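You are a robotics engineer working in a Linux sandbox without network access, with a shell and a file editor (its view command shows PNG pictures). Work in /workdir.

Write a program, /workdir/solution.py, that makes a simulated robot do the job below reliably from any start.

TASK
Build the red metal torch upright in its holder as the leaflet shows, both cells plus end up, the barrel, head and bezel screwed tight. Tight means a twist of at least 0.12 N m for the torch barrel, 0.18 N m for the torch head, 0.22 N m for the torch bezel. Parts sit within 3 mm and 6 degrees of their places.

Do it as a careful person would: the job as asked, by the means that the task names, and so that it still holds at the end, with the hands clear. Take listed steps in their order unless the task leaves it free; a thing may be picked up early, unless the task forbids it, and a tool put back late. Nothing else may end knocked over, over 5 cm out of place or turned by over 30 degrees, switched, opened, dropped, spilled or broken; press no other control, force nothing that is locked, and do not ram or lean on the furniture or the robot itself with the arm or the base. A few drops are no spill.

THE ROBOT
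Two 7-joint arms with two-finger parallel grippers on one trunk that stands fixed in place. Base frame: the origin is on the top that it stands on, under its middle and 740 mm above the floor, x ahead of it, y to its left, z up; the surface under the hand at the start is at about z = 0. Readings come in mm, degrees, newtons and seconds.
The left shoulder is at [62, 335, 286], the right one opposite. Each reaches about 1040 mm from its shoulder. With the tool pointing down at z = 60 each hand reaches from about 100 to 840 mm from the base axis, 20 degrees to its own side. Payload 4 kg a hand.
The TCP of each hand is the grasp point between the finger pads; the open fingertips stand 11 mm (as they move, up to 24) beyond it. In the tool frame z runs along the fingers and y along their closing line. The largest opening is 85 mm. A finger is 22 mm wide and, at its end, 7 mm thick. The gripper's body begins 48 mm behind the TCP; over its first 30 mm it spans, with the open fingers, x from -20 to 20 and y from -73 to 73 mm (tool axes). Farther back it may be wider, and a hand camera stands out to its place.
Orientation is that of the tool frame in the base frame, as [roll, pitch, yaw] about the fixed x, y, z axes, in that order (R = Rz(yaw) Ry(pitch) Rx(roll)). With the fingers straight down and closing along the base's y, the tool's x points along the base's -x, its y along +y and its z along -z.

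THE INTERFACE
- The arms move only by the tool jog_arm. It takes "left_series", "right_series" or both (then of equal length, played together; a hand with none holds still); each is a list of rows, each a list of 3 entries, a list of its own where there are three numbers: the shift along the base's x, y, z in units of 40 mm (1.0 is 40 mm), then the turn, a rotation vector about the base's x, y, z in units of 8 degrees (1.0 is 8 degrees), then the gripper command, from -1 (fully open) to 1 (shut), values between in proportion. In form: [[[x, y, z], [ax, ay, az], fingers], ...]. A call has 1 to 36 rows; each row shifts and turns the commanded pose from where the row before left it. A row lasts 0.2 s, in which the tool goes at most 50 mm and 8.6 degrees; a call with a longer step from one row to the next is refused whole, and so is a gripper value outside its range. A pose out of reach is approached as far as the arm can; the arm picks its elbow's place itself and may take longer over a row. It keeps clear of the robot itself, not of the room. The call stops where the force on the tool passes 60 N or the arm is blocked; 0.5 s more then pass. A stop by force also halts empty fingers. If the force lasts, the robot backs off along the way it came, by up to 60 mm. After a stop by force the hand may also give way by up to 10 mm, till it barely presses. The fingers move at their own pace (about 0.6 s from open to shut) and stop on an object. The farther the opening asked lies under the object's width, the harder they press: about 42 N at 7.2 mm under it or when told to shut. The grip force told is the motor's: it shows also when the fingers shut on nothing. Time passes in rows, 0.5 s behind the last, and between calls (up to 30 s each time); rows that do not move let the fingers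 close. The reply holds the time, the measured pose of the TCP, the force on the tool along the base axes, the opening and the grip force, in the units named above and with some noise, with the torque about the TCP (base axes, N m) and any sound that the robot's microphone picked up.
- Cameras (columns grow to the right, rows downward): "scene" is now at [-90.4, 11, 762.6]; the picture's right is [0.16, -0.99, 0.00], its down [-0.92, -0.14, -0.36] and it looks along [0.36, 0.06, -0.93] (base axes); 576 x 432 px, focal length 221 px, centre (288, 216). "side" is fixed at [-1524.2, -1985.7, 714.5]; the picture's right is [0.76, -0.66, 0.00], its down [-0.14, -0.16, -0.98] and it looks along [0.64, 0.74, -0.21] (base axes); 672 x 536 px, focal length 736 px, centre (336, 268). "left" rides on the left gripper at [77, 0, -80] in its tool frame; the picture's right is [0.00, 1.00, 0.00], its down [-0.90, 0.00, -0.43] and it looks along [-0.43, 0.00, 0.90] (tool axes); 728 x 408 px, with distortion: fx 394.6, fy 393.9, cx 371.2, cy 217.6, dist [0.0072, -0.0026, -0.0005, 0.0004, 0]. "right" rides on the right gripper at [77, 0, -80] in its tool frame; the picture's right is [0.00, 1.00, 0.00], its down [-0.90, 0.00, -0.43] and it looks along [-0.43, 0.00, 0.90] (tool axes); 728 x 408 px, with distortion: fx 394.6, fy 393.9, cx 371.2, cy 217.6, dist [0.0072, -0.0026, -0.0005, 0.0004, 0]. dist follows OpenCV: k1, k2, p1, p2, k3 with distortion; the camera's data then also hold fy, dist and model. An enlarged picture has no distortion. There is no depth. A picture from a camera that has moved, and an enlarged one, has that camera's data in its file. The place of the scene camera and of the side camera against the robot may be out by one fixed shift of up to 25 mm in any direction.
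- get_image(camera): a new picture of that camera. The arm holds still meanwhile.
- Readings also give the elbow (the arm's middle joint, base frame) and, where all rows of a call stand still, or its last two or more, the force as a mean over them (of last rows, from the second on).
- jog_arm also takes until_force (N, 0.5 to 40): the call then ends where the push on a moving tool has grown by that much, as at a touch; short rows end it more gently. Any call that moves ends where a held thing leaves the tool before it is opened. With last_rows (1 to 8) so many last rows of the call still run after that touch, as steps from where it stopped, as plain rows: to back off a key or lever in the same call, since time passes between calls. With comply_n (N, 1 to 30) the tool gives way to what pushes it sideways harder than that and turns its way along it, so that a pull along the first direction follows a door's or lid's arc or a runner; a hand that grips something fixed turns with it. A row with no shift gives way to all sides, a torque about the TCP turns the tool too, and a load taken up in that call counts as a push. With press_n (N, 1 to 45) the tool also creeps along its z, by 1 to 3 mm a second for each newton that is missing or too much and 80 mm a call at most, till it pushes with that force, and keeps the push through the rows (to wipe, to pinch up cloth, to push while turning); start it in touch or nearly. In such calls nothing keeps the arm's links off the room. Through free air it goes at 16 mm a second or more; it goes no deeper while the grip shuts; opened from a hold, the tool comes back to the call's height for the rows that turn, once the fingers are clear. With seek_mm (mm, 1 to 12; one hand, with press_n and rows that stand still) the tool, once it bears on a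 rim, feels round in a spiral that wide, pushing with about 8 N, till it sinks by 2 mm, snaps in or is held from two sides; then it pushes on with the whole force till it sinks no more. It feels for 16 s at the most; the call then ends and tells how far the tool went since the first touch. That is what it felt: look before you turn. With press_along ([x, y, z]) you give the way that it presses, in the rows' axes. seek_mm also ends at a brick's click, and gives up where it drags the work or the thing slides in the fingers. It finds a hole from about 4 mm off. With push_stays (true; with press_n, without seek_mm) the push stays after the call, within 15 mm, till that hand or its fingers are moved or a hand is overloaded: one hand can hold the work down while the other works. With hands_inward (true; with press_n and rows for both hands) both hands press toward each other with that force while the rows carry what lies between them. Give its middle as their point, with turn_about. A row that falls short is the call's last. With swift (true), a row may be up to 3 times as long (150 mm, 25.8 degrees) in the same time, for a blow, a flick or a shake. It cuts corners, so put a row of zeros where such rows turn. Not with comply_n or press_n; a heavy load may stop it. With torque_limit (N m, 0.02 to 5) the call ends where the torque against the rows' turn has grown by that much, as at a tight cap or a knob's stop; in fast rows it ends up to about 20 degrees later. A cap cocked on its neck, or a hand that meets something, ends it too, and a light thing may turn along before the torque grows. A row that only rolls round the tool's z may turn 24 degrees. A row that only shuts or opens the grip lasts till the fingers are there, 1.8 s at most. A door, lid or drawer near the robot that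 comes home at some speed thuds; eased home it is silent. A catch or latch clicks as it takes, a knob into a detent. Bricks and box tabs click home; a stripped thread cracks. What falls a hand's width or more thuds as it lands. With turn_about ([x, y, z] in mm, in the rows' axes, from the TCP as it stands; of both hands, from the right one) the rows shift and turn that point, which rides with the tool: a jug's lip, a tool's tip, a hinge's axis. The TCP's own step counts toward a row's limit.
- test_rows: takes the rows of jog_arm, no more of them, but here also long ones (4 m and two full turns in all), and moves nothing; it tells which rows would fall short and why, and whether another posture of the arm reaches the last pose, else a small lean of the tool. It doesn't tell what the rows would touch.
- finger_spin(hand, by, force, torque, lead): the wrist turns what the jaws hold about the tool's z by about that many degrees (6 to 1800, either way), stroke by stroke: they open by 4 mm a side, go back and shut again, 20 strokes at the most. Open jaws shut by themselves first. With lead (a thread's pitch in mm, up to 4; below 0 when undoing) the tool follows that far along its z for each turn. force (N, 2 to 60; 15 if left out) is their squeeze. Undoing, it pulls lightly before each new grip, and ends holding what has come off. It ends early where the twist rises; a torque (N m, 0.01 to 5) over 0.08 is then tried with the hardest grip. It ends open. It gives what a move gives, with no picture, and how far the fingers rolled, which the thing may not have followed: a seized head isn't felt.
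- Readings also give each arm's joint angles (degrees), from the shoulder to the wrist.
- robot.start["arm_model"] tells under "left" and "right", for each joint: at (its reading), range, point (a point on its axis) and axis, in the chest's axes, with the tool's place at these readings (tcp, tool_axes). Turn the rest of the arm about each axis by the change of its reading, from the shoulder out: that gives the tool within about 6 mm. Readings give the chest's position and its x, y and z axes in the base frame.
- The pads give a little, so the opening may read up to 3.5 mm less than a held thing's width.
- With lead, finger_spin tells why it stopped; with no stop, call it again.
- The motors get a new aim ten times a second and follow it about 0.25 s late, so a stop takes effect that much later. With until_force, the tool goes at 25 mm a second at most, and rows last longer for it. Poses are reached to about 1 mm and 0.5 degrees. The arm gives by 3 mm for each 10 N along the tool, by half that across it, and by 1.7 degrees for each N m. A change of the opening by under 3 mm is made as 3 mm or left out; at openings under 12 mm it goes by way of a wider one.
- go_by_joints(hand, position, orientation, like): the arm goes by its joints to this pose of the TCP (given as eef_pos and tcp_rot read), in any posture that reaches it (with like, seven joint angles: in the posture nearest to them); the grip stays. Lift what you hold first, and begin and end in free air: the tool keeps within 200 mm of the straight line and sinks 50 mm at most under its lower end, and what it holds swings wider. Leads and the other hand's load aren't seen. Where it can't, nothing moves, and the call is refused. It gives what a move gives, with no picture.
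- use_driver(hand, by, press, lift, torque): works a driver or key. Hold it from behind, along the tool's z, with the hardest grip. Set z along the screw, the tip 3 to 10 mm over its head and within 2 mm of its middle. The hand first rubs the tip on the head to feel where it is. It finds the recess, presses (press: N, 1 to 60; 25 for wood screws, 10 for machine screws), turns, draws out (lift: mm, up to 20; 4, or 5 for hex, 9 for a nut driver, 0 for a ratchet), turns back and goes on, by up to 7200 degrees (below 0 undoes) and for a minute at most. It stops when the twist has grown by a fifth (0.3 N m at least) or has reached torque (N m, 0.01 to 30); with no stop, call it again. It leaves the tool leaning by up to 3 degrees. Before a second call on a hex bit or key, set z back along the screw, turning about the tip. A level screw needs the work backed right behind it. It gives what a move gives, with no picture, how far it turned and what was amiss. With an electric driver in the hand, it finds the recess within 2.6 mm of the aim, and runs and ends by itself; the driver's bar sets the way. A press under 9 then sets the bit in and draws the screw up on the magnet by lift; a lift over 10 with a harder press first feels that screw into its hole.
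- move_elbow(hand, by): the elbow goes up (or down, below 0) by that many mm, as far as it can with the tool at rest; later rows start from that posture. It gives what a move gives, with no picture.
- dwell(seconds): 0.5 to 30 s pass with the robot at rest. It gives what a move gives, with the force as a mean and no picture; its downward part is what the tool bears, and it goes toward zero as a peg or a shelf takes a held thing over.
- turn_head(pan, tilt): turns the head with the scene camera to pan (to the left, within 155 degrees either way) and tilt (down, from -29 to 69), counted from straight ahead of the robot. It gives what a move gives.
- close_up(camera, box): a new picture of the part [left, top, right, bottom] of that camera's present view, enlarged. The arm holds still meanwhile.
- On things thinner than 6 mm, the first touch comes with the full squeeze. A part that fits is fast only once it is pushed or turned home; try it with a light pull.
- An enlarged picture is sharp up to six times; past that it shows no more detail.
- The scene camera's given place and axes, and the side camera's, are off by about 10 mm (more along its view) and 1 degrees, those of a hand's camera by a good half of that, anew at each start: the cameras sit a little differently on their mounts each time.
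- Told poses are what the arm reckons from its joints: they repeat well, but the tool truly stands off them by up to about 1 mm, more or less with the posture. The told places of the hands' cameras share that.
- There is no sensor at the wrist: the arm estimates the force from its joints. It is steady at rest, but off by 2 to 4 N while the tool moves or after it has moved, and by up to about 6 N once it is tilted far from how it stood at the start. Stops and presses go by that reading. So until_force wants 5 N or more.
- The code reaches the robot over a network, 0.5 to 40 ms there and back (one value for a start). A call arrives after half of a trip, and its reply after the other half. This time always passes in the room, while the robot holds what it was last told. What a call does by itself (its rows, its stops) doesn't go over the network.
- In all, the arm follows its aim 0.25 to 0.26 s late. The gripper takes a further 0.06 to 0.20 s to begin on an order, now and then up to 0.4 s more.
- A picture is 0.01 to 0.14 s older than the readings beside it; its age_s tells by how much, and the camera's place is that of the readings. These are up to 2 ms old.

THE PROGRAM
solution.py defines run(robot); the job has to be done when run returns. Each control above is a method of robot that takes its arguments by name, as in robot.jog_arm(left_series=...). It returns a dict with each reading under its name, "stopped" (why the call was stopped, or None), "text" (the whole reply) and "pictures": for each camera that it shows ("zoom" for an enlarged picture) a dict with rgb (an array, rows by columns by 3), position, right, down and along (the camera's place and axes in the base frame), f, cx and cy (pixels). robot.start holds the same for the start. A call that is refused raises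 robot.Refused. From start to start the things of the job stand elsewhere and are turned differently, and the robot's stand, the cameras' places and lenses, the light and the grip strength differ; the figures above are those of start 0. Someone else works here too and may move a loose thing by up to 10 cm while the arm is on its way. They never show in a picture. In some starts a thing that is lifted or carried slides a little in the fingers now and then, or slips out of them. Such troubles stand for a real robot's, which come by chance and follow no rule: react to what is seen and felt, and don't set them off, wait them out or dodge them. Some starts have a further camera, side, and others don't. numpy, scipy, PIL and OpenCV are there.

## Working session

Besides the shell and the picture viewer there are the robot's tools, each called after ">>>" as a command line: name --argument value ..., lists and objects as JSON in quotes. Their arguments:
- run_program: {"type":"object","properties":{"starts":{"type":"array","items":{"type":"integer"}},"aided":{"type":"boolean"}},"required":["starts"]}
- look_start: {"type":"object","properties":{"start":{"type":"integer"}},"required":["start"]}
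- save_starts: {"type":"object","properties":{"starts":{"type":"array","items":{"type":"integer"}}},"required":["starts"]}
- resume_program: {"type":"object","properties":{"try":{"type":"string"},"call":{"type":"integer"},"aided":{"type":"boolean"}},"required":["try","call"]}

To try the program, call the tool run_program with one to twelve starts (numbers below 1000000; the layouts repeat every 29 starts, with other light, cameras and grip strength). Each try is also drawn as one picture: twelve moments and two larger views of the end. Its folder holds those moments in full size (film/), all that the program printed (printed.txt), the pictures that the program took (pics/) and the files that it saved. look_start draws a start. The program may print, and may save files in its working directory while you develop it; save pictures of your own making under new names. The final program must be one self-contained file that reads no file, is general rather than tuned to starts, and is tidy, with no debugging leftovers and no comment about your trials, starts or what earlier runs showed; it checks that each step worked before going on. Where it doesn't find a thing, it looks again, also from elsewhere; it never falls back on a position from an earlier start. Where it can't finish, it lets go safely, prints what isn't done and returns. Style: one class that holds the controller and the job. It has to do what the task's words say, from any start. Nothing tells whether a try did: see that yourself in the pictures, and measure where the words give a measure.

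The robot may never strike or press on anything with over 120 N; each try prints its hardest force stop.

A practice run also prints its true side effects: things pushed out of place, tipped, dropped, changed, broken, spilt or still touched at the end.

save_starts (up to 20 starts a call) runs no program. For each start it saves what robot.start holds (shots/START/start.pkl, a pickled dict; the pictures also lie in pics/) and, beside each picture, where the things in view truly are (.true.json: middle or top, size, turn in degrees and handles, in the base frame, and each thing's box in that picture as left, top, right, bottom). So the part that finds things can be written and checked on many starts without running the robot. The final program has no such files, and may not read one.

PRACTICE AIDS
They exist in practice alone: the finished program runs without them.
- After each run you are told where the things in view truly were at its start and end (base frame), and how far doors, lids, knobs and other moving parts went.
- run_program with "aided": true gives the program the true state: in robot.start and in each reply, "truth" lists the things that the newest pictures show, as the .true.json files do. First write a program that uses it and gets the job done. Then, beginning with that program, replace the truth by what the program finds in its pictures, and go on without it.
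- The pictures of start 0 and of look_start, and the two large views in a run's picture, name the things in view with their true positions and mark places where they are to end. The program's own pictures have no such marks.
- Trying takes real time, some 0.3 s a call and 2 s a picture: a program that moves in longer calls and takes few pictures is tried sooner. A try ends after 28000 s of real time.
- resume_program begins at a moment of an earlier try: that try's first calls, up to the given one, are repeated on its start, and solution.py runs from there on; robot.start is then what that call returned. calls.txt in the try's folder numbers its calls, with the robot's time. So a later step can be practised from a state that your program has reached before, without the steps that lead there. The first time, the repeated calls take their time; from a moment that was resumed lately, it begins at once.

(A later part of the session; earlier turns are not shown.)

```bash
cd /workdir; cat dev/p3_vis.py dev/p3a_find.py
```

```text
# ---------------------------------------------------------------- the parts and their shapes

MATERIALS = "mbnckwgrlox"
GRAIN = 0.25


def outline(sides, profile, stretch=1.0):
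    """One piece of a part: a round or many-sided section along a profile 'radius,height,material ...'.

    The profile runs outward along the foot, up the outside and inward over the top. A capital
    material marks a corner of the profile that shows as a reliable edge."""
    rows = [row.split(",") for row in profile.split()]
    corners, materials = np.array([row[:2] for row in rows], float), [row[2] for row in rows]
    dots = np.int32(np.round(corners / GRAIN))
    skin = np.zeros(dots.max(0)[::-1] + 2, np.uint8)
    solid = cv2.fillPoly(skin.copy(), [dots], 1)
    for a, b, material in zip(dots.tolist(), dots[1:].tolist(), materials):
        cv2.line(skin, a, b, MATERIALS.index(material.lower()))
    depth, nearest = ndimage.distance_transform_edt(skin == 0, return_indices=True)
    return Record(sides=sides, stretch=stretch, corners=corners, materials=materials,
                  chart=solid * (depth > 0) * skin[tuple(nearest)])


PIECES = {
    "holder": [outline(4, "0,0,b 37,0,b 37,7.5,B 0,7.5,b", 54 / 37),
               outline(6, "16.4,8,c 26,8,C 26,22,C 17.6,22,C 16.4,20.3,c 16.4,8,c")],
    "peg": [outline(4, "0,0,c 28,0,c 28,7.5,C 0,7.5,c"), outline(0, "0,7.5,c 12.8,7.5,c 12.8,24,c 11.3,28,c 0,28,c")],
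    "cap": [outline(6, "0,0,k 16,0,K 16,22,K 0,22,k"),
            outline(0, "0,22,x 13.2,22,x 13.2,29.6,w 12,31,W 6,31,G 0,31,g")],
    "barrel": [outline(0, "13.7,0,r 16,0,R 16,24,r 16.5,24,r 16.5,80,r 16,80,r 16,106,X 15.3,106,x 15.3,114,r "
                          "14.8,116,R 13.7,116,r 13.7,0,r")],
    "cell": [outline(0, "0,0,w 13.1,0,N 13.1,32,W 13.1,47.7,w 12.4,48.5,W 3.3,48.5,w 3.3,50,w 0,50,w")],
    "led": [outline(0, "0,0,g 12.4,0,o 13.2,4,o 14.5,4,o 14.5,11.4,G 13.9,12,g 10,12.3,W 2.8,12.3,g 2.3,14,g 0,14,g")],
    "head": [outline(0, "15.7,0,k 19,0,K 19.3,13,k 19,13,k 23.5,29,k 23.5,32,k 22.2,32.5,X 22.2,40,K 21.5,42,K "
                        "20,42,k 18,28,k 10,20,k 15.7,18,k 15.7,0,k")],
    "reflector": [outline(0, "4,0,x 10,0,x 17.5,18,x 18.5,20,x 22,20,x 22,23,W 17.5,23,X 4,2,x 4,0,x")],
    "lens": [outline(0, "0,0,l 15.5,0,l 17,5,l 22,5,L 22,10,L 0,10,l")],
    "bezel": [outline(0, "22.5,0,r 25.5,0,R 25.8,13,r 25.5,16.5,r 24.3,20,R 19,20,R 19,17,r 22.5,17,r 22.5,0,r")],
}
HEIGHT = {name: max(piece.corners[:, 1].max() for piece in pieces) for name, pieces in PIECES.items()}
WIDTH = {name: 2 * pieces[0].corners[:, 0].max() for name, pieces in PIECES.items()}
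RADIUS = {**{name: width / 2 for name, width in WIDTH.items()}, "holder": 65.5, "peg": 39.6, "cap": 18.5}


def thing_at(name, at, R=np.eye(3)):
    """A part with the middle of its foot at this place and its axis along the third column of R."""
    return Record(name=name, at=np.array(at, float), R=np.array(R))


def changed(record, **fields):
    return Record(**{**vars(record), **fields})


def on_axis(thing, share):
    return thing.at + thing.R[:, 2] * HEIGHT[thing.name] * share


def span(name):
    """The radius of a ball round the part's middle that holds it."""
    return np.hypot(RADIUS[name], HEIGHT[name] / 2)


def thing_cylinders(thing):
    """Cylinders that take up the thing's room."""
    found = []
    for piece in PIECES[thing.name]:
        (_, foot), (r, top) = piece.corners.min(0), piece.corners.max(0)
        posts = [(0, 0, top, r * (1.15 if piece.sides == 6 else 1))]
        if piece.sides == 4:
            long, bolts = r * piece.stretch, 4 * (thing.name == "holder")
            posts = [(0, s * (long - r), top, r) for s in (-1, 1)]
            posts += [(x, y, top + bolts, 11) for x in (10 - r, r - 10) for y in (10 - long, long - 10)]
        found += [cylinder(thing.at + thing.R @ (x, y, foot), thing.at + thing.R @ (x, y, z), radius)
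                  for x, y, z, radius in posts]
    return found


def section(piece, count):
    """Points round a piece of radius 1, and the level outward normals there."""
    a = (np.arange(count) + 0.5) * 2 * np.pi / count
    face = np.round(a * piece.sides / (2 * np.pi)) * 2 * np.pi / piece.sides if piece.sides else a
    points = np.c_[np.cos(a), piece.stretch * np.sin(a), 0 * a] / np.cos(a - face)[:, None]
    return points, np.c_[np.cos(face), np.sin(face), 0 * a]


def pierce(thing, origins, directions, stride=0.6):
    """The material that each ray meets first in the thing; 0 where it misses."""
    origins, directions = np.float32((origins - thing.at) @ thing.R), np.float32(directions @ thing.R)
    nearest = (([0, 0, HEIGHT[thing.name] / 2] - origins) * directions).sum(1, keepdims=True)
    along = np.float32(np.maximum(nearest + np.arange(-span(thing.name), span(thing.name), stride), 0.8))
    x, y, z = (origins[..., [k]] + along * directions[:, [k]] for k in range(3))
    met = np.zeros(x.shape, np.uint8)
    for piece in PIECES[thing.name]:
        faces = np.arange(piece.sides // 2) * 2 * np.pi / max(piece.sides, 1)
        r = np.max([np.abs(np.cos(a) * x + np.sin(a) / piece.stretch * y) for a in faces], 0) if piece.sides else np.hypot(x, y)
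        met = np.maximum(met, cv2.remap(piece.chart, np.float32(r / GRAIN), z / GRAIN, cv2.INTER_NEAREST))
    return met[np.arange(len(met)), (met > 0).argmax(1)]


def edges(thing, picture, others=()):
    """Points on the thing's edges that the picture shows and the edges' directions, in the thing's frame."""
    eye = (picture.at - thing.at) @ thing.R
    points, directions = [], []
    for piece in PIECES[thing.name]:
        ring, out = section(piece, 72)
        rises = unit(np.diff(piece.corners, axis=0))
        for k, ((r, z), material) in enumerate(zip(piece.corners, piece.materials)):
            if material.isupper():
                rim = r * ring + z * UP
                seen = np.any([((eye - rim) * (rise[1] * out - rise[0] * UP)).sum(1) > 0
                               for rise in rises[max(k - 1, 0):k + 1]], 0)
                points.append(rim[seen])
                directions.append(np.cross(UP, out[seen]))
            if k < len(rises) and not piece.sides and rises[k, 1] > 0.5 and piece.corners[k + 1, 1] > z + 3:
                end = piece.corners[k + 1]
                lean = (r + (eye[2] - z) * rises[k, 0] / rises[k, 1]) / (np.hypot(*eye[:2]) + 1e-6)
                for turn in (-np.arccos(lean), np.arccos(lean)) if abs(lean) < 1 else ():
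                    side = turns(UP, np.degrees(turn)) @ unit(eye * [1, 1, 0])
                    line = np.linspace(piece.corners[k], end, int((end[1] - z) / 1.5) + 2)[1:-1]
                    points.append(line[:, :1] * side + line[:, 1:] * UP)
                    directions.append(np.tile(rises[k, 0] * side + rises[k, 1] * UP, (len(line), 1)))
    points, directions = np.vstack(points), np.vstack(directions)
    placed = points @ thing.R.T + thing.at
    seen = in_frame(picture, project(picture, placed), 3) & ~screened(picture.at, placed, picture.screens)
    for solid in (thing, *others):
        seen &= pierce(solid, placed, unit(picture.at - placed)) == 0
    return points[seen], directions[seen]


def nudged(thing, x, frame=np.eye(3)):
    """The thing shifted along and turned about the frame's axes, round its top."""
    turn, top = Rotation.from_rotvec(frame @ x[3:], degrees=True).as_matrix(), on_axis(thing, 1)
    return changed(thing, at=top + turn @ (thing.at - top) + frame @ x[:3], R=turn @ thing.R)


def spun(thing, degrees):
    """The thing turned about the vertical through its middle."""
    turn, middle = turns(UP, degrees), on_axis(thing, 0.5)
    return changed(thing, at=middle + turn @ (thing.at - middle), R=turn @ thing.R)


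def misses(camera, thing, match):
    """How far the thing's edges lie from the matched ones, softened for outliers, in units of their scatter."""
    pixels = project(camera, match.points @ thing.R.T + thing.at)
    miss = ((pixels - match.pixels) * match.normals).sum(1) / match.scatter
    return miss / (1 + miss ** 2) ** 0.25


def fit_edges(picture, thing, sigma, search=3.0, frame=np.eye(3), others=()):
    """Refines a thing's pose on its edges in the picture, sought up to search away.

    sigma holds how far it may be shifted along and turned about the frame's axes. The result is a
    copy of the thing, whose 'fit' is the share of its edges that were found."""
    points, directions = edges(thing, picture, others)
    if len(points) < 30:
        return changed(thing, fit=0.0)
    scale = picture.focal[0] / np.linalg.norm(on_axis(thing, 1) - picture.at)
    image = cv2.GaussianBlur(np.sqrt(np.float32(picture.rgb) + 4), (0, 0), max(0.6, 0.1 * scale))
    x, sigma, step = np.zeros(6), np.array(sigma, float), max(0.3, 0.06 * scale)

    def pixels_at(y, local=points):
        pose = nudged(thing, y, frame)
        return project(picture, local @ pose.R.T + pose.at)

    def contrast(reach):
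        """Edge strength across each edge point, out to reach either way."""
        pixels = pixels_at(x)
        normals = unit(pixels_at(x, points + 0.1 * directions) - pixels) @ [[0, 1], [-1, 0]]
        offsets = np.arange(-int(reach / step) - 2, int(reach / step) + 3) * step
        colours = sample(image, pixels[:, None] + offsets[:, None] * normals[:, None])
        strength = np.linalg.norm(colours[:, 4:] - colours[:, :-4], axis=2)
        return pixels, normals, offsets[2:-2], strength / (strength + 0.8)

    if search:
        pixels, normals, offsets, strength = contrast(1.6 * search * scale + 2)
        shifts = np.c_[tuple(grid(*[np.linspace(-search, search, int(8 * search) + 1) * scale] * 2))]
        index = np.clip(np.round((normals @ shifts.T - offsets[0]) / step).astype(int), 0, len(offsets) - 1)
        goal = pixels + shifts[np.take_along_axis(ndimage.maximum_filter1d(strength, 5), index, 1).sum(0).argmax()]
        x = least_squares(lambda y: np.r_[(pixels_at(y) - goal).ravel() / scale, y / sigma], x).x
    for window in (1.5, 1.0, 0.7, 0.5, 0.4):
        reach = max(window * scale, 1.6)
        pixels, normals, offsets, strength = contrast(reach)
        peak = (strength[:, 1:-1] >= strength[:, :-2]) & (strength[:, 1:-1] >= strength[:, 2:])
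        merit = peak * strength[:, 1:-1] * (1 - 0.5 * (offsets[1:-1] / reach) ** 2)
        found, offset = merit.max(1) > 0.2, offsets[1:-1][merit.argmax(1)]
        match = Record(points=points[found], pixels=(pixels + offset[:, None] * normals)[found],
                       normals=normals[found], scatter=max(0.12 * scale, 0.3))
        x = least_squares(lambda y: np.r_[misses(picture, nudged(thing, y, frame), match) / 4, y / sigma],
                          x, max_nfev=12).x
    fitted = nudged(thing, x, frame)
    strength = merit.max(1)[found] * (np.abs(misses(picture, fitted, match)) < 1.5)
    return changed(fitted, match=match, fit=np.clip((strength - 0.2) / 0.3, 0, 1).sum() / len(points))


def shifted_camera(camera, x):
    """The camera moved along and turned about its own axes."""
    return changed(camera, at=camera.at + camera.axes @ x[:3],
                   axes=camera.axes @ Rotation.from_rotvec(x[3:], degrees=True).as_matrix())


def adjust_views(thing, sigma, frame, sightings, mount):
    """The shift of a hand's camera and the thing's pose that best explain (picture, match) pairs of it.

    sigma is as for fit_edges, and mount tells likewise how far the camera may sit from its known place."""
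    spread = np.r_[mount, sigma, np.tile([0.4, 0.4, 0.4, 0.06, 0.06, 0.06], len(sightings))]

    def residuals(x):
        rows = (x * spread).reshape(-1, 6)
        pose = nudged(thing, rows[1], frame)
        return np.concatenate([x] + [misses(shifted_camera(picture, rows[0] + own), pose, match) / 4
                                     for (picture, match), own in zip(sightings, rows[2:])])

    rows = (least_squares(residuals, np.zeros(len(spread)), max_nfev=40).x * spread).reshape(-1, 6)
    return rows[0], nudged(thing, rows[1], frame)


def upright(thing):
    return thing.R[2, 2] > 0.95


def lean_of(thing):
    """The angle between the part's axis and the vertical."""
    return np.degrees(np.arccos(np.clip(thing.R[2, 2], -1, 1)))


def doubts(thing, across, rise, lean):
    """The sigma and frame for a fit of a thing whose place, height and lean are in doubt by this much."""
    if abs(thing.R[2, 2]) > 0.95:
        return [across, across, rise, lean, lean, 5 if PIECES[thing.name][0].sides else 0.01], np.eye(3)
    return [across, across, rise, 0.01, lean, 5], turns(UP, np.degrees(np.arctan2(thing.R[1, 2], thing.R[0, 2])))


def best_fit(picture, thing, doubt, search, others):
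    """The best of the edge fits that start from the poses with which the thing's own may be confused."""
    sigma, frame = doubts(thing, *doubt)
    guesses = [spun(thing, spin) for spin in (range(-28, 30, 7) if thing.name == "cap" else (0, -6, 6) if sigma[5] > 1 else (0,))]
    if not upright(thing) and search > 5:
        guesses = [changed(guess, at=guess.at + shift * guess.R[:, 2]) for guess in guesses for shift in (0, -8, 8)]
    fits = [fit_edges(picture, guess, sigma, search, frame, others) for guess in guesses]
    return fit_edges(picture, max(fits, key=lambda fit: fit.fit), sigma, 0, frame, others)


def joint_fit(pictures, thing, search, others):
    """The pose of a thing that may lean or lie high, from several pictures together."""
    seen = max((best_fit(picture, thing, (5, 2, 2), search, others) for picture in pictures), key=lambda fit: fit.fit)
    for reach, doubt in ((4, (5, 5, 5)), (1, (3, 3, 3)), (0, (0.5, 0.5, 0.2))):
        sigma, frame = doubts(seen, *doubt)
        fits = [fit_edges(picture, seen, np.minimum(sigma, [5, 5, 2, 2, 2, 2]), reach, frame, others) for picture in pictures]
        sightings = [(picture, fit.match) for picture, fit in zip(pictures, fits) if fit.fit > 0.35]
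        seen = adjust_views(seen, sigma, frame, sightings, np.full(6, 1e-3))[1]
    return changed(seen, fit=np.mean([fit.fit for fit in fits]))


# ---------------------------------------------------------------- finding the parts by their colours

PITCH = 1.5
PLANE = 12.0
# For each material: its tints against the mat's, and how widely they spread.
COLOURS = {
    "m": ((0.02, 0.01, -0.15), (0.06, 0.04, 0.30)),  # mat
    "b": ((0.23, 0.24, -0.20), (0.09, 0.05, 0.25)),  # blue
    "n": ((0.00, 0.18, -0.45), (0.25, 0.08, 0.35)),  # navy
    "c": ((0.49, 0.10, 0.35), (0.05, 0.04, 0.28)),  # cream
    "k": ((0.20, 0.09, -1.40), (0.20, 0.09, 0.45)),  # black
    "w": ((0.46, 0.16, 0.35), (0.05, 0.04, 0.25)),  # white
    "g": ((0.58, -0.30, 0.20), (0.12, 0.28, 0.30)),  # gold
    "r": ((1.60, 0.16, -1.05), (0.40, 0.08, 0.38)),  # red
    "l": ((0.32, 0.13, 0.10), (0.04, 0.03, 0.10)),  # clear
    "o": ((0.40, -0.45, -0.35), (0.25, 0.35, 0.40)),  # gold that mirrors the mat
    "x": ((0.44, 0.15, 0.05), (0.07, 0.04, 0.40)),  # silver
}


def evidence(rgb, tint):
    """For each material, how much likelier it makes these colours than mat or clutter do (a logarithm)."""
    t, odds = tints(rgb) - tint, {}
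    for material, (mean, spread) in COLOURS.items():
        off = ((t - np.float32(mean)) / np.float32(spread)) ** 2
        odds[material] = np.minimum(np.exp(-0.5 * off.sum(-1)) * 0.15 / np.prod(spread), 8)
    # Red metal may mirror or lie in deep shade; gold and the lens may shine.
    odds["r"] = np.maximum(odds["r"], 5 * ((t[..., 0] > 0.62) & (np.abs(t[..., 1] - 0.13) < 0.19)))
    odds["g"] = np.maximum(odds["g"], 8 * (rgb[..., :2].min(-1) > 240))
    odds["l"] = np.maximum(odds["l"], odds["x"] / 4)
    return np.log((0.3 + np.array([odds[material] for material in MATERIALS])) / (1 + odds["m"] / 2))


def likeness(picture, thing, tint, others=()):
    """The mean evidence that the colours in the picture give for the thing at its pose."""
    ball = np.random.default_rng(0).uniform(-1, 1, (1500, 3)) * [RADIUS[thing.name], RADIUS[thing.name], HEIGHT[thing.name] / 2]
    points = on_axis(thing, 0.5) + ball @ thing.R.T
    pixels, materials = project(picture, points), pierce(thing, picture.at[None], unit(points - picture.at))
    seen = (materials > 0) & in_frame(picture, pixels) & ~screened(picture.at, points, picture.screens)
    for other in others:
        seen &= pierce(other, points, unit(picture.at - points)) == 0
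    if seen.sum() < 30:
        return 0.0
    return evidence(sample(picture.rgb, pixels[None, seen])[0], tint)[materials[seen], np.arange(seen.sum())].mean()


def resting(name, lie, spin, middle=(0, 0, 0)):
    """A part on the bench with its axis turned from upright by lie, toward the heading spin."""
    R = turns(UP, spin) @ turns([0, 1, 0], lie)
    height = abs(R[2, 2]) * HEIGHT[name] / 2 + np.sin(np.radians(lie)) * WIDTH[name] / 2
    return thing_at(name, np.array([middle[0], middle[1], height]) - R[:, 2] * HEIGHT[name] / 2, R)


def spins(name, lie):
    sides = PIECES[name][0].sides
    return range(0, 360 if lie % 180 else 180 if name == "holder" else 360 // sides if sides else 1, 15)


@functools.lru_cache(maxsize=None)
def stencil(name, lie, spin, slant, height):
    """A resting part and a rim of mat round it, seen from above its x axis and cast on the level PLANE.

    Gives a sample of places (in steps of PITCH), their materials, and the area that each stands for."""
    thing = resting(name, lie, spin)
    eye = height * np.array([np.tan(np.radians(slant)), 0, 1])
    middle = eye + (on_axis(thing, 0.5) - eye) * (height - PLANE) / (height - on_axis(thing, 0.5)[2])
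    pitch = PITCH * (2 if span(name) > 40 else 1)
    steps = np.arange(-1, 1, pitch / (1.5 * span(name) + 8)) * (1.5 * span(name) + 8)
    places = np.c_[tuple(grid(steps, steps, [0]))] + middle
    met = pierce(thing, eye[None], unit(places - eye), 0.9)
    away = pitch * ndimage.distance_transform_edt(met.reshape(len(steps), -1) == 0).ravel()
    chosen = np.random.default_rng(0).permutation(np.flatnonzero((away == 0) | (np.abs(away - 5.2) < 3)))
    return places[chosen[:600], :2] / PITCH, met[chosen[:600]].astype(int), pitch ** 2 * max(len(chosen) / 600, 1)


def spot_things(picture, kinds):
    """The resting parts of these kinds (name, lie) that the picture shows.

    Each has a 'fit', the mean evidence on it, lessened where its colours go on beyond it."""
    tint, reach = mat_tint(picture.rgb), picture.at[2]
    if tint is None:
        return []
    steps = np.arange(-reach - 120, reach + 120, PITCH)
    plane = np.stack(np.meshgrid(picture.at[0] + steps, picture.at[1] + steps, [PLANE], indexing="ij"), -1)[:, :, 0]
    pixels = project(picture, plane)
    shown = in_frame(picture, pixels, 2)
    coarse = shown[::3, ::3].copy()
    coarse[coarse] = ~screened(picture.at, plane[::3, ::3][coarse], picture.screens + [0, 0, 0, 2])
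    shown &= np.kron(coarse, np.ones((3, 3), bool))[:len(steps), :len(steps)]
    rgb = sample(cv2.GaussianBlur(picture.rgb, (0, 0), 0.3 * picture.focal[0] / reach + 0.1), pixels)[shown]
    odds, mat = np.zeros((len(MATERIALS),) + shown.shape, np.float32), np.zeros(shown.shape, np.float32)
    odds[:, shown], mat[shown] = evidence(rgb, tint), is_mat(tints(rgb) - tint)
    away = plane[..., :2] - picture.at[:2]
    seeds = (cv2.blur(shown - mat, (35, 35)) > 0.12) & (cv2.blur(mat, (75, 75)) > 0.08) & shown
    seeds = 2 * np.argwhere((seeds & (np.linalg.norm(away, axis=2) < reach))[::2, ::2])
    tiles = (seeds // int(reach / 8 / PITCH)) @ [1000, 1]
    height, found = int(1.3 ** round(np.log(reach) / np.log(1.3))), []
    for tile in np.unique(tiles):
        cells = seeds[tiles == tile] @ [len(steps), 1]
        x, y = -away.reshape(-1, 2)[cells].mean(0)
        azimuth, slant = np.degrees(np.arctan2(y, x)), np.degrees(np.arctan2(np.hypot(x, y), reach))
        turn = turns(UP, azimuth)[:2, :2].T
        for name, lie in kinds:
            tried = []
            for spin in spins(name, lie):
                places, materials, area = stencil(name, lie, spin, 5 * round(slant / 5), height)
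                offsets = np.round(places @ turn).astype(int) @ [len(steps), 1]
                weights, index = np.where(materials, 1, 0.4), offsets + materials * shown.size
                few = cells[np.argsort(-odds.take(cells[:, None] + index[:50], mode="clip") @ weights[:50])[:10]]
                scores = odds.take(few[:, None] + index, mode="clip") @ weights * area
                tried.append((scores.max(), spin, few[scores.argmax()], offsets, materials))
            score, spin, cell, offsets, materials = max(tried, key=lambda entry: entry[0])
            body, rim, materials = cell + offsets[materials > 0], cell + offsets[materials == 0], materials[materials > 0]
            seen = shown.take(body, mode="clip").mean()
            fit = odds.take(body + materials * shown.size, mode="clip").mean() / max(seen, 0.8)
            if fit > 0.4 and seen > 0.6 and mat.take(rim, mode="clip").mean() > 0.25:
                thing = resting(name, lie, spin + azimuth, plane.reshape(-1, 3)[cell])
                found.append((score, changed(thing, fit=fit), body, rim, np.bincount(materials) / len(body)))
    claimed, kept = np.zeros(shown.shape, bool), []
    for _, thing, body, rim, shares in sorted(found, key=lambda entry: -entry[0]):
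        if claimed.take(body, mode="clip").mean() < 0.4:
            own = np.zeros(shown.shape, np.uint8)
            own.put(body, 1, mode="clip")
            claimed |= (cv2.morphologyEx(own, cv2.MORPH_CLOSE, disc(4)) > 0) & (odds[np.flatnonzero(shares)].max(0) > 0)
            alike = odds[np.flatnonzero(shares > 0.25)].max(0) > 0.3
            kept.append((thing, rim[(alike | ~shown).take(rim, mode="clip")], len(rim)))
    return [changed(thing, fit=thing.fit * (1 - (1 - 0.6 * claimed.take(beyond, mode="clip")).sum() / count) ** 2)
            for thing, beyond, count in kept]


def shows(picture, thing):
    """Whether the thing's place is in the picture, unscreened and seen steeply enough to be spotted."""
    middle = on_axis(thing, 0.5)
    return bool(in_frame(picture, project(picture, middle), 20) and unit(picture.at - middle)[2] > 0.73
                and not screened(picture.at, middle[None], picture.screens + [0, 0, 0, 3])[0])


def apart(a, b):
    return np.linalg.norm((on_axis(a, 0.5) - on_axis(b, 0.5))[:2])


def gather(pictures, kinds):
    """The parts that the pictures agree on, surest first; 'fit' is the mean over the pictures that show their place."""
    groups = []
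    for thing in sorted((t for picture in pictures for t in spot_things(picture, kinds)), key=lambda t: -t.fit):
        group = next((g for g in groups if g[0].name == thing.name and apart(g[0], thing) < 22
                      and g[0].R[:, 2] @ thing.R[:, 2] > 0.9), None)
        groups.append([thing]) if group is None else group.append(thing)
    things = []
    for group in groups:
        fits, chances = [t.fit for t in group], sum(shows(picture, group[0]) for picture in pictures)
        shift = np.average([on_axis(t, 0.5) for t in group], 0, fits) - on_axis(group[0], 0.5)
        things.append(changed(group[0], at=group[0].at + shift, fit=sum(fits) / (max(chances, len(fits)) + 0.5)))
    return sorted(things, key=lambda t: -t.fit)


AS_LAID_OUT = [(name, 0) for name in PIECES] + [("barrel", 90)]


# ---------------------------------------------------------------- the bench

CELL = 4.0
TALLEST = 280.0
BENCH = np.stack(np.meshgrid(np.arange(-360, 720, CELL), np.arange(-1000, 1000, CELL), [0.0], indexing="ij"), -1)[:, :, 0]
LEVELS = np.arange(0, TALLEST, 2 * CELL)
LEAFLET = Record(half=210.0, deep=193.0, slope=np.radians(54))


def bench_view(picture):
    """For each cell of the bench: whether the picture shows it, whether as bare mat and whether as paper."""
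    pixels, tint = project(picture, BENCH), mat_tint(picture.rgb)
    shown = in_frame(picture, pixels, 3) & (tint is not None)
    shown[shown] = ~screened(picture.at, BENCH[shown], picture.screens + [0, 0, 0, 3])
    t = sample(tints(picture.rgb) - (0 if tint is None else tint), pixels)
    return shown, shown & is_mat(t), shown & (np.abs(t[..., :2] - (0.47, 0.12)).max(-1) < 0.1) & (t[..., 2] > -0.1)


def find_leaflets(bare, paper):
    """The leaflets' lower edges, from the share of pictures that show each cell as mat and as paper.

    Each is given as its middle and axes: toward its back, along the edge, up."""
    side, found = np.float32(paper - bare), []
    offsets = np.stack(np.meshgrid(*[np.arange(-62, 63) * CELL] * 2, [0.0], indexing="ij"), -1)[:, :, 0]
    best, heading = np.full(side.shape, -1.0), np.zeros(side.shape)
    for yaw in range(360):
        back, along, _ = np.moveaxis(offsets @ turns(UP, yaw), -1, 0)
        within = np.abs(along) < LEAFLET.half
        edge = np.clip(back / CELL, -1, 1) * (np.abs(back) < 14) * within
        ends = np.where(within, 1, -1) * (np.abs(np.abs(along) - LEAFLET.half) < 24) * (np.abs(back - 10) < 10)
        kernel = 0.7 * edge / np.abs(edge).sum() + 0.3 * ends / np.abs(ends).sum()
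        score = cv2.filter2D(side, -1, np.float32(kernel), borderType=cv2.BORDER_CONSTANT)
        heading[score > best], best = yaw, np.maximum(best, score)
    while best.max() > 0.55:
        cell = np.unravel_index(best.argmax(), best.shape)
        found.append(Record(at=BENCH[cell], R=turns(UP, heading[cell]), fit=best.max()))
        best[np.linalg.norm(BENCH - BENCH[cell], axis=-1) < 1.8 * LEAFLET.half] = 0
    return found


def leaflet_distance(points, leaflet):
    """Signed distance to the wedge under a leaflet, or a little less."""
    back, along, up = np.moveaxis((points - leaflet.at) @ leaflet.R, -1, 0)
    face = up * np.cos(LEAFLET.slope) - back * np.sin(LEAFLET.slope)
    sides = np.stack([face, np.abs(along) - LEAFLET.half, back - LEAFLET.deep])
    return np.maximum(np.hypot(*np.maximum(sides[:2], 0)) + np.minimum(sides.max(0), 0), sides[2])
```

```bash
cd /workdir; cat dev/p4_ctl.py
```

```text
# ---------------------------------------------------------------- the job

class TorchJob:
    def __init__(self, robot):
        self.robot = robot
        self.state = robot.start
        self.rng = np.random.default_rng(0)
        self.arms = {h: arm_from(robot.start["arm_model"][h], np.array(robot.start["chest position"])) for h in HANDS}
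        self.opening = {h: 85.0 for h in HANDS}
        self.load = {h: None for h in HANDS}
        self.lens, self.correction = {}, {h: np.zeros(6) for h in HANDS}
        for hand in HANDS:
            lens, (p, R) = picture_from(robot.start["pictures"][hand]), self.pose(hand)
            lens.at, lens.axes = R.T @ (lens.at - p), R.T @ lens.axes
            self.lens[hand] = lens
        self.fixed = list(MAST)
        for arm in self.arms.values():
            x, y, z = arm.shoulder
            self.fixed += [cylinder((x, y, 0), (x, y, z), 48), cylinder((x - 36, y, 0), (x - 36, y, 110), 32)]
        self.room = None
        self.bulk = None
        self.views = []
        self.leaflets = []
        self.things = []
        self.stack = []
        self.tint = {}
        self.last_seen = {}

    # ------------------------------------------------------------ readings and moves

    def call(self, control, **arguments):
        reply = getattr(self.robot, control)(**arguments)
        if "left_eef_pos" in reply:
            self.state = reply
        return reply

    def pose(self, hand):
        return (np.array(self.state[hand + "_eef_pos"], float),
                Rotation.from_euler("xyz", self.state[hand + "_tcp_rot"], degrees=True).as_matrix())

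    def joints(self, hand):
        return np.array(self.state[hand + "_joint angles"], float)

    def width(self, hand):
        return float(self.state[hand + "_grip_width"])

    def jog(self, hand, steps, **options):
        """Plays (shift, turn) steps; returns why the arm stopped early, or None."""
        fingers = float(np.clip(1 - self.opening[hand] / 42.5, -1, 1))
        rows = [[[float(v) / 40 for v in shift], [float(v) / 8 for v in turn], fingers] for shift, turn in steps]
        for first in range(0, len(rows), 36):
            stopped = self.call("jog_arm", **{hand + "_series": rows[first:first + 36]}, **options)["stopped"]
            if stopped:
                return stopped
        return None

    def move(self, hand, p, R=None, step=20.0, **options):
        """A straight move of the TCP, in rows of at most step."""
        at, frame = self.pose(hand)
        turn = Rotation.from_matrix((frame if R is None else R) @ frame.T).as_rotvec(degrees=True)
        n = int(max(1, np.ceil(np.linalg.norm(p - at) / step), np.ceil(np.linalg.norm(turn) / 6)))
        return self.jog(hand, [((p - at) / n, turn / n)] * n, **options)

    def set_fingers(self, hand, opening):
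        self.opening[hand] = float(np.clip(opening, 0, 85))
        self.jog(hand, [(np.zeros(3), np.zeros(3))])

    # ------------------------------------------------------------ keeping clear

    def robot_balls(self, hand, q=None, width=None):
        """Balls (x, y, z, radius) that fill this arm and its hand."""
        p, R, points, _ = forward(self.arms[hand], self.joints(hand) if q is None else q)
        width = self.width(hand) if width is None else width
        tool, (centres, radii) = np.vstack([finger_balls(width), body_balls(width)]), link_balls(points)
        return np.vstack([np.c_[tool[:, :3] @ R[0].T + p, tool[:, 3]], np.c_[centres[0], radii]])

    def screens(self, hand, q=None, width=None):
        """Balls for all of the robot that may stand between this hand's camera (or the head's) and the bench."""
        balls = [np.c_[c[:3] + np.linspace(-1, 1, int(2.5 * c[6] / c[7]) + 2)[:, None] * max(c[6] - c[7] / 2, 0) * c[3:6],
                       np.full(int(2.5 * c[6] / c[7]) + 2, 1.05 * c[7])] for c in self.fixed if c[7] < 100]
        for h in HANDS:
            own = self.robot_balls(h, q, width) if h == hand else self.robot_balls(h)
            balls.append(np.delete(own, len(finger_balls(0)), 0) if h == hand else own)
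        return np.vstack(balls)

    def solids(self, skip=()):
        return [c for thing in self.things if not any(thing is s for s in skip) for c in thing_cylinders(thing)]

    def room_distance(self, points):
        """Distance to the walls and to the bulky things on the bench."""
        low, high = self.room
        walls = np.minimum(points[..., :2] - low, high - points[..., :2]).min(-1)
        if self.bulk is None:
            return np.minimum(walls, points[..., 2] - TALLEST)
        index = np.round((points - BENCH[0, 0]) / [CELL, CELL, 2 * CELL]).astype(int)
        index = np.clip(index, 0, np.array(self.bulk.shape) - 1)
        above = np.maximum(points[..., 2] - (self.bulk.shape[2] - 1) * 2 * CELL, 0)
        bulk = self.bulk[index[..., 0], index[..., 1], index[..., 2]] + above
        return np.min([walls, bulk] + [leaflet_distance(points, leaflet) + 3 for leaflet in self.leaflets], 0)

    def clearance(self, hand, q, width, touch=(), load=None, other=PARKED, margin=0):
        """The room to spare round the arm in each posture (below 0: too close), with the other arm in its posture.

        The fingers may be at the things in touch; the hand and its load keep the margin besides."""
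        spare = np.full(len(q), -1e3)
        good = ~np.isnan(q[:, 0])
        if not good.any():
            return spare
        p, R, points, _ = forward(self.arms[hand], q[good])

        def placed(balls):
            return np.float32(p[:, None] + balls[:, :3] @ R.transpose(0, 2, 1)), balls[:, 3]

        def gap(a, ra, b, rb):
            return (np.linalg.norm(a[:, :, None] - b[:, None], axis=-1) - ra[:, None] - rb).min((1, 2))

        (body, rb), (links, rl) = placed(body_balls(width)), link_balls(points)
        tips, rt = placed(finger_balls(width) if load is None else np.vstack([finger_balls(width), load]))
        other = self.robot_balls(OTHER[hand], other)[len(finger_balls(0)):]
        links, upper = np.float32(links), slice(0, 5)
        gaps = [gap(body, rb, links[:, upper], rl[upper]) - 15, gap(tips, rt, links[:, upper], rl[upper]) - 15,
                gap(body[:, [0, 8, 14]], rb[[0, 8, 14]], links[:, 7:12], rl[7:12]) - 20]
        for centres, radii, reserve, solids, floor in ((tips, rt, 1 + margin, self.solids(touch), 50 if touch else 0),
                                                       (body, rb, 4 + margin, self.solids(), 0),
                                                       (links[:, 3:], rl[3:], 12, self.solids(), 0)):
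            near = np.minimum(cylinder_distance(centres, solids), self.room_distance(centres) - 3)
            near = np.minimum(near, cylinder_distance(centres, self.fixed) - 10)
            gaps += [(np.minimum(near, centres[..., 2] + floor) - radii).min(1) - reserve,
                     gap(centres, radii, np.float32(other[None, :, :3]), other[:, 3]) - 25]
        spare[good] = np.min(gaps, 0)
        return spare

    def route(self, hand, goal):
        """Postures from the present one to the goal with clear straight lines in joint space between them."""
        arm, ends = self.arms[hand], np.array([self.joints(hand), goal])
        spare = functools.partial(self.clearance, hand, width=self.width(hand), load=self.load_balls(hand),
                                  other=self.joints(OTHER[hand]), margin=10)
        at_ends, weights = spare(ends), np.array([1, 1, 1, 1, 0.7, 0.7, 0.3])

        def advance(a, b):
            """How far the arm gets from a toward b, and whether that is all the way."""
            line = np.linspace(a, b, int(np.abs((b - a) * weights).max() / 1.5) + 2)
            need = np.minimum(0, (at_ends - 2 + 0.25 * np.abs(line[:, None] - ends).max(2)).min(1))
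            for first in range(0, len(line), 24):
                blocked = np.flatnonzero(spare(line[first:first + 24]) < need[first:first + 24])
                if len(blocked):
                    return line[max(first + blocked[0] - 3, 0)], False
            return b, True

        def grow(paths, target):
            nearest = min(paths, key=lambda path: np.linalg.norm((path[-1] - target) * weights))
            reached, whole = advance(nearest[-1], target)
            paths.append(nearest + [reached])
            return whole

        def aim(tries):
            shares = self.rng.random(7) if tries % 3 else self.rng.random()
            scatter = self.rng.normal(0, 8 + tries / 8, 7) - self.rng.random() * np.array([0, 25, 0, 20, 0, 0, 0])
            return np.clip(ends[0] + shares * (goal - ends[0]) + scatter, arm.low + 10, arm.high - 10)

        if advance(*ends)[1]:
            return [goal]
        trees = [[[end]] for end in ends]
        p, R, _, _ = forward(arm, ends)
        for tree, raised in zip(trees, follow(arm, ends, p + 100 * UP, R, 6)):
            if not np.isnan(raised[0]):
                grow(tree, raised)
        for tries in range(500):
            grow(trees[tries % 2], aim(tries))
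            if grow(trees[1 - tries % 2], trees[tries % 2][-1][-1]):
                break
        else:
            raise Setback("no clear way for the %s arm" % hand)
        path = trees[0][-1] + trees[1][-1][-2::-1]
        for _ in range(3):
            path = [q for a, b in zip(path, path[1:]) for q in np.linspace(a, b, 3, endpoint=False)] + [path[-1]]
            short, k = [path[0]], 0
            while k < len(path) - 1:
                k = next((n for n in range(len(path) - 1, k + 1, -1) if advance(path[k], path[n])[1]), k + 1)
                short.append(path[k])
            path = short[::-1]
        return path[-2::-1]

    def travel(self, hand, goal):
        """Takes the arm through free air to this posture, in pieces that are nearly straight for the tool too."""
        arm = self.arms[hand]
        if np.abs(goal - self.joints(hand)).max() < 0.5:
            return
        for target in self.route(hand, goal):
            start = self.joints(hand)
            ends = forward(arm, np.linspace(start, target, 3))[0]
            pieces = int(np.sqrt(np.linalg.norm(ends[1] - (ends[0] + ends[2]) / 2) / 35)) + 1
            for q in np.linspace(start, target, pieces + 1)[1:]:
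                p, R, _, _ = forward(arm, q)
                try:
                    reply = self.call("go_by_joints", hand=hand, position=p[0].tolist(), like=q.tolist(),
                                      orientation=Rotation.from_matrix(R[0]).as_euler("xyz", degrees=True).tolist())
                except self.robot.Refused as refusal:
                    raise Setback("the %s arm cannot go there: %s" % (hand, refusal))
                if reply["stopped"]:
                    raise Setback("the %s arm was stopped: %s" % (hand, reply["stopped"]))

    def travel_to_any(self, hand, goals):
        """Travels to the first of these postures that can be reached; returns its index."""
        for index, goal in enumerate(goals[:5]):
            try:
                self.travel(hand, goal)
                return index
            except Setback as setback:
                print(setback)
                if self.load[hand] and not self.holding(hand):
                    raise
        raise Setback("the %s arm reaches none of the poses" % hand)

    def parked(self, hand):
        return np.abs(self.joints(hand) - PARKED).max() < 10

    def park(self, hand):
        """Stands the arm up over its own base, above the other arm's work."""
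        if not self.parked(hand):
            self.travel_to_any(hand, [PARKED + [0, lean, 0, 0, 0, 0, 0] for lean in (0, 6, -6)])

    def take_turn(self, hand):
        """Gives the bench to this hand."""
        self.park(OTHER[hand])

    # ------------------------------------------------------------ cameras

    def camera_at(self, hand, p, R):
        """The hand's camera with the tool at this pose."""
        lens = self.lens[hand]
        return shifted_camera(changed(lens, at=p + R @ lens.at, axes=R @ lens.axes), self.correction[hand])

    def corrected(self, picture):
        """The picture with the camera where it is now known to sit."""
        camera = shifted_camera(picture.told, self.correction[picture.hand])
        return changed(picture, at=camera.at, axes=camera.axes)

    def snap(self, hand, point=None, radius=None):
        """A picture from the hand's camera: all of its view, or enlarged round a point."""
        if point is None:
            shot = self.call("get_image", camera=hand)["pictures"][hand]
        else:
            camera = self.camera_at(hand, *self.pose(hand))
            size = np.array(camera.rgb.shape[1::-1])
            half = size * np.clip(1.1 * camera.focal[1] * radius / ((point - camera.at) @ camera.axes[:, 2]) / size[1],
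                                  1 / 12, 0.45)
            middle = np.clip(project(camera, point), half, size - half)
            box = np.r_[np.ceil(middle - half), np.floor(middle + half)].astype(int).tolist()
            shot = self.call("close_up", camera=hand, box=box)["pictures"]["zoom"]
        told = picture_from(shot)
        told = changed(told, hand=hand, screens=self.screens(hand))
        return self.corrected(changed(told, told=told))

    # ------------------------------------------------------------ the bench

    def find_room(self):
        """The arms keep over the bench or where the robot already stood, for walls may adjoin it."""
        self.call("turn_head", pan=0, tilt=69)
        mat = np.zeros(BENCH.shape[:2], bool)
        for shot in (self.robot.start["pictures"]["scene"], self.call("get_image", camera="scene")["pictures"]["scene"]):
            picture = picture_from(shot)
            pixels, t = project(picture, BENCH), tints(picture.rgb)
            mat |= is_mat(sample(t - mat_tint(picture.rgb), pixels)) & in_frame(picture, pixels)
        self.stood = np.vstack([self.robot_balls(h) for h in HANDS] + [[*MAST[2][:3], 70]])
        self.set_room(mat, 15)

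    def set_room(self, mat, doubt):
        seen = BENCH[cv2.morphologyEx(np.uint8(mat), cv2.MORPH_OPEN, disc(3)) > 0][:, :2]
        self.bench = np.percentile(seen, [0.3, 99.7], axis=0)
        low = np.minimum(self.bench[0] + doubt, (self.stood[:, :2] - self.stood[:, 3:]).min(0) - 16)
        high = np.maximum(self.bench[1] - doubt, (self.stood[:, :2] + self.stood[:, 3:]).max(0) + 16)
        self.room = (low, high)

    def lookouts(self, hand, heights=(430, 520), count=500):
        """Random clear postures from which the hand's camera looks down on the bench."""
        side = np.sign(self.arms[hand].shoulder[1])
        eye = np.c_[self.rng.uniform(-60, 480, count), side * self.rng.uniform(-150, 800, count),
                    self.rng.uniform(*heights, count)]
        R = tool_frame(self.rng.uniform(-180, 180, count), self.rng.uniform(5, 35, count))
        q = inverse(self.arms[hand], eye - R @ self.lens[hand].at, R, self.rng.normal(0, 12, count))
        return q[self.clearance(hand, q, 85, margin=12) > 3]

    def cover(self, hand, spots, wanted, enough):
        """Yields pictures from lookouts, chosen one by one to show as much as possible of what is still wanted."""
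        self.set_fingers(hand, 85)
        q = self.lookouts(hand)
        shown = np.zeros((len(q), len(spots)), bool)
        for k, (p, R) in enumerate(zip(*forward(self.arms[hand], q)[:2])):
            camera = self.camera_at(hand, p, R)
            steep = unit(camera.at - spots)[:, 2] > 0.8
            shown[k] = in_frame(camera, project(camera, spots), 25) & steep
            shown[k, shown[k]] = ~screened(camera.at, spots[shown[k]], self.screens(hand, q[k], 85) + [0, 0, 0, 8])
        while len(q):
            gain = shown @ wanted
            k = np.argmax(gain / (1 + np.abs(q - self.joints(hand)).max(1) / 500))
            if gain[k] < enough:
                return
            try:
                self.take_turn(hand)
                self.travel(hand, q[k])
            except Setback as setback:
                print(setback)
            else:
                wanted[shown[k]] *= 0.25
                yield self.snap(hand)
            q, shown = np.delete(q, k, 0), np.delete(shown, k, 0)

    def survey(self):
        """Looks over the bench with both hands' cameras."""
        x, y = grid(np.arange(max(self.bench[0, 0], -80), min(self.bench[1, 0], 440), 30),
                    np.arange(max(self.bench[0, 1], -720), min(self.bench[1, 1], 820), 30))
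        spots = np.c_[x, y, 0 * x]
        spots = spots[cylinder_distance(spots + 20 * UP, self.fixed) > 15]
        wanted = np.ones(len(spots))
        for hand in HANDS:
            own = np.sign(self.arms[hand].shoulder[1]) * spots[:, 1] > -30
            mine = wanted * own if hand == HANDS[0] else wanted
            for picture in self.cover(hand, spots, mine, 22):
                self.views.append(picture)
            wanted = np.where(own, mine, wanted)

    def take_stock(self):
        """Finds the leaflets, the parts and whatever else stands on the bench in the survey's pictures."""
        pictures = [self.corrected(picture) for picture in self.views]
        shown, bare, paper = np.array([bench_view(picture) for picture in pictures]).swapaxes(0, 1)
        self.set_room(bare.any(0), 0)
        count = np.maximum(shown.sum(0), 1)
        self.leaflets = [leaflet for leaflet in find_leaflets(bare.sum(0) / count, paper.sum(0) / count)
                         if self.on_bench(leaflet.at + 40 * leaflet.R[:, 0], 0)]
        backs = [(leaflet.at + LEAFLET.deep * leaflet.R[:, 0])[:2] for leaflet in self.leaflets]
        self.bench = np.percentile(np.vstack([self.bench, *backs]), [0, 100], axis=0)
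        self.things = []
        for thing in self.plausible(gather(pictures, AS_LAID_OUT)):
            if len(self.named(thing.name)) < 1 + (thing.name == "cell") and not self.taken(thing):
                self.things.append(thing)
        for thing in self.things:
            self.raise_onto_plate(thing)
        for hand in HANDS:
            tints_seen = [mat_tint(picture.rgb) for picture in pictures if picture.hand == hand]
            self.tint[hand] = np.median([tint for tint in tints_seen if tint is not None], 0)
        self.map_bulk(pictures, shown, bare)

    def raise_onto_plate(self, thing):
        """A part that stands over the plate of the holder or of the peg stands on it."""
        for plate in self.named("holder") + self.named("peg"):
            piece, offset = PIECES[plate.name][0], (thing.at - plate.at) @ plate.R
            if thing.name in GRIP_HEIGHT and upright(thing) and (
                    np.abs(offset[:2] / [1, piece.stretch]) < WIDTH[plate.name] / 2).all():
                thing.at[2] = PLATE

    def on_bench(self, points, margin):
        return ((points[..., :2] > self.bench[0] + margin) & (points[..., :2] < self.bench[1] - margin)).all(-1)

    def named(self, name):
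        return [thing for thing in self.things if thing.name == name]

    def plausible(self, things):
        return [thing for thing in things if thing.fit > 0.3 and self.on_bench(thing.at, 0)
                and cylinder_distance(on_axis(thing, 0.5), self.fixed) > 0
                and all(leaflet_distance(thing.at * [1, 1, 0], leaflet) > 0 for leaflet in self.leaflets)]

    def taken(self, thing):
        """Whether a known thing is already where this one seems to be. The barrel may be on the peg."""
        return any(apart(thing, other) < 22 and {thing.name, other.name} != {"barrel", "peg"} for other in self.things)

    def map_bulk(self, pictures, shown, bare):
        """Carves the room that other things take up: every ray that ends on the mat or on a known part is free."""
        free = np.zeros(BENCH.shape[:2] + (len(LEVELS) + 1,), bool)
        free[..., -1] = True
        known = np.vstack([filling(thing) for thing in self.things] + [[0, 0, -100, 0]]) + [0, 0, 0, 9]
        for picture, seen, through in zip(pictures, shown, bare.copy()):
            through[seen] |= screened(picture.at, BENCH[seen], known)
            through = cv2.morphologyEx(np.uint8(through), cv2.MORPH_CLOSE, disc(1))
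            eye = (picture.at - BENCH[0, 0])[1::-1] / CELL
            for k, z in enumerate(LEVELS[LEVELS < picture.at[2] - 60]):
                scale = 1 - z / picture.at[2]
                shrink = np.c_[scale * np.eye(2), (1 - scale) * eye]
                free[..., k] |= cv2.warpAffine(through, shrink, through.shape[::-1], flags=cv2.INTER_NEAREST) > 0
        foot = self.on_bench(BENCH, 12) & ~free[..., 0] & (cylinder_distance(BENCH + 20 * UP, self.fixed) > 25)
        mapped = np.zeros_like(foot)
        for leaflet in self.leaflets:
            back, along, _ = np.moveaxis((BENCH - leaflet.at) @ leaflet.R, -1, 0)
            mapped |= (back > -60) & (np.abs(along) < LEAFLET.half + np.where(back < 40, 50, 8))
        tall = cv2.dilate(cv2.morphologyEx(np.uint8(foot & ~mapped), cv2.MORPH_OPEN, disc(28 / CELL)), disc(40 / CELL))
        low = cv2.dilate(cv2.morphologyEx(np.uint8(foot & shown.any(0)), cv2.MORPH_OPEN, disc(12 / CELL)), disc(2))
        height = np.where(mapped, 0, np.maximum(tall * TALLEST, low * 60.0))
        taken = ~free & (np.r_[LEVELS, TALLEST] < height[..., None])
        self.bulk = np.float32(ndimage.distance_transform_edt(~taken, (CELL, CELL, 2 * CELL))) - CELL

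    def vantages(self, hand, point, radius, distance, tilts=(-5, 35), count=400):
        """Clear postures, nearest first, from which the hand's camera has a free view of a ball round the point."""
        lens, width = self.lens[hand], self.width(hand)
        R = tool_frame(self.rng.uniform(-180, 180, count), self.rng.uniform(*tilts, count))
        sight = unit(np.c_[self.rng.uniform(-0.25, 0.25, count), self.rng.uniform(-0.25, 0.1, count), np.ones(count)])
        reach = self.rng.uniform(*distance, count)[:, None]
        p = point - np.einsum("nij,nj->ni", R, lens.at + reach * sight @ lens.axes.T)
        q = inverse(self.arms[hand], p, R, self.rng.normal(0, 15, count))
        q = q[self.clearance(hand, q, width, load=self.load_balls(hand), margin=15) > 3]
        q = q[np.argsort(np.abs(q - self.joints(hand)).max(1))]
        return np.array([posture for posture in q if self.sees(hand, posture, width, point, radius)]).reshape(-1, 7)

    def sees(self, hand, q, width, point, radius):
        p, R, _, _ = forward(self.arms[hand], q)
        camera = self.camera_at(hand, p[0], R[0])
        rim = point + radius * np.array([(0, 0), (1, 0), (0, 1), (-1, 0), (0, -1)]) @ camera.axes[:, :2].T
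        return in_frame(camera, project(camera, rim), 8).all() and not screened(
            camera.at, rim, self.screens(hand, q, width)).any()
```

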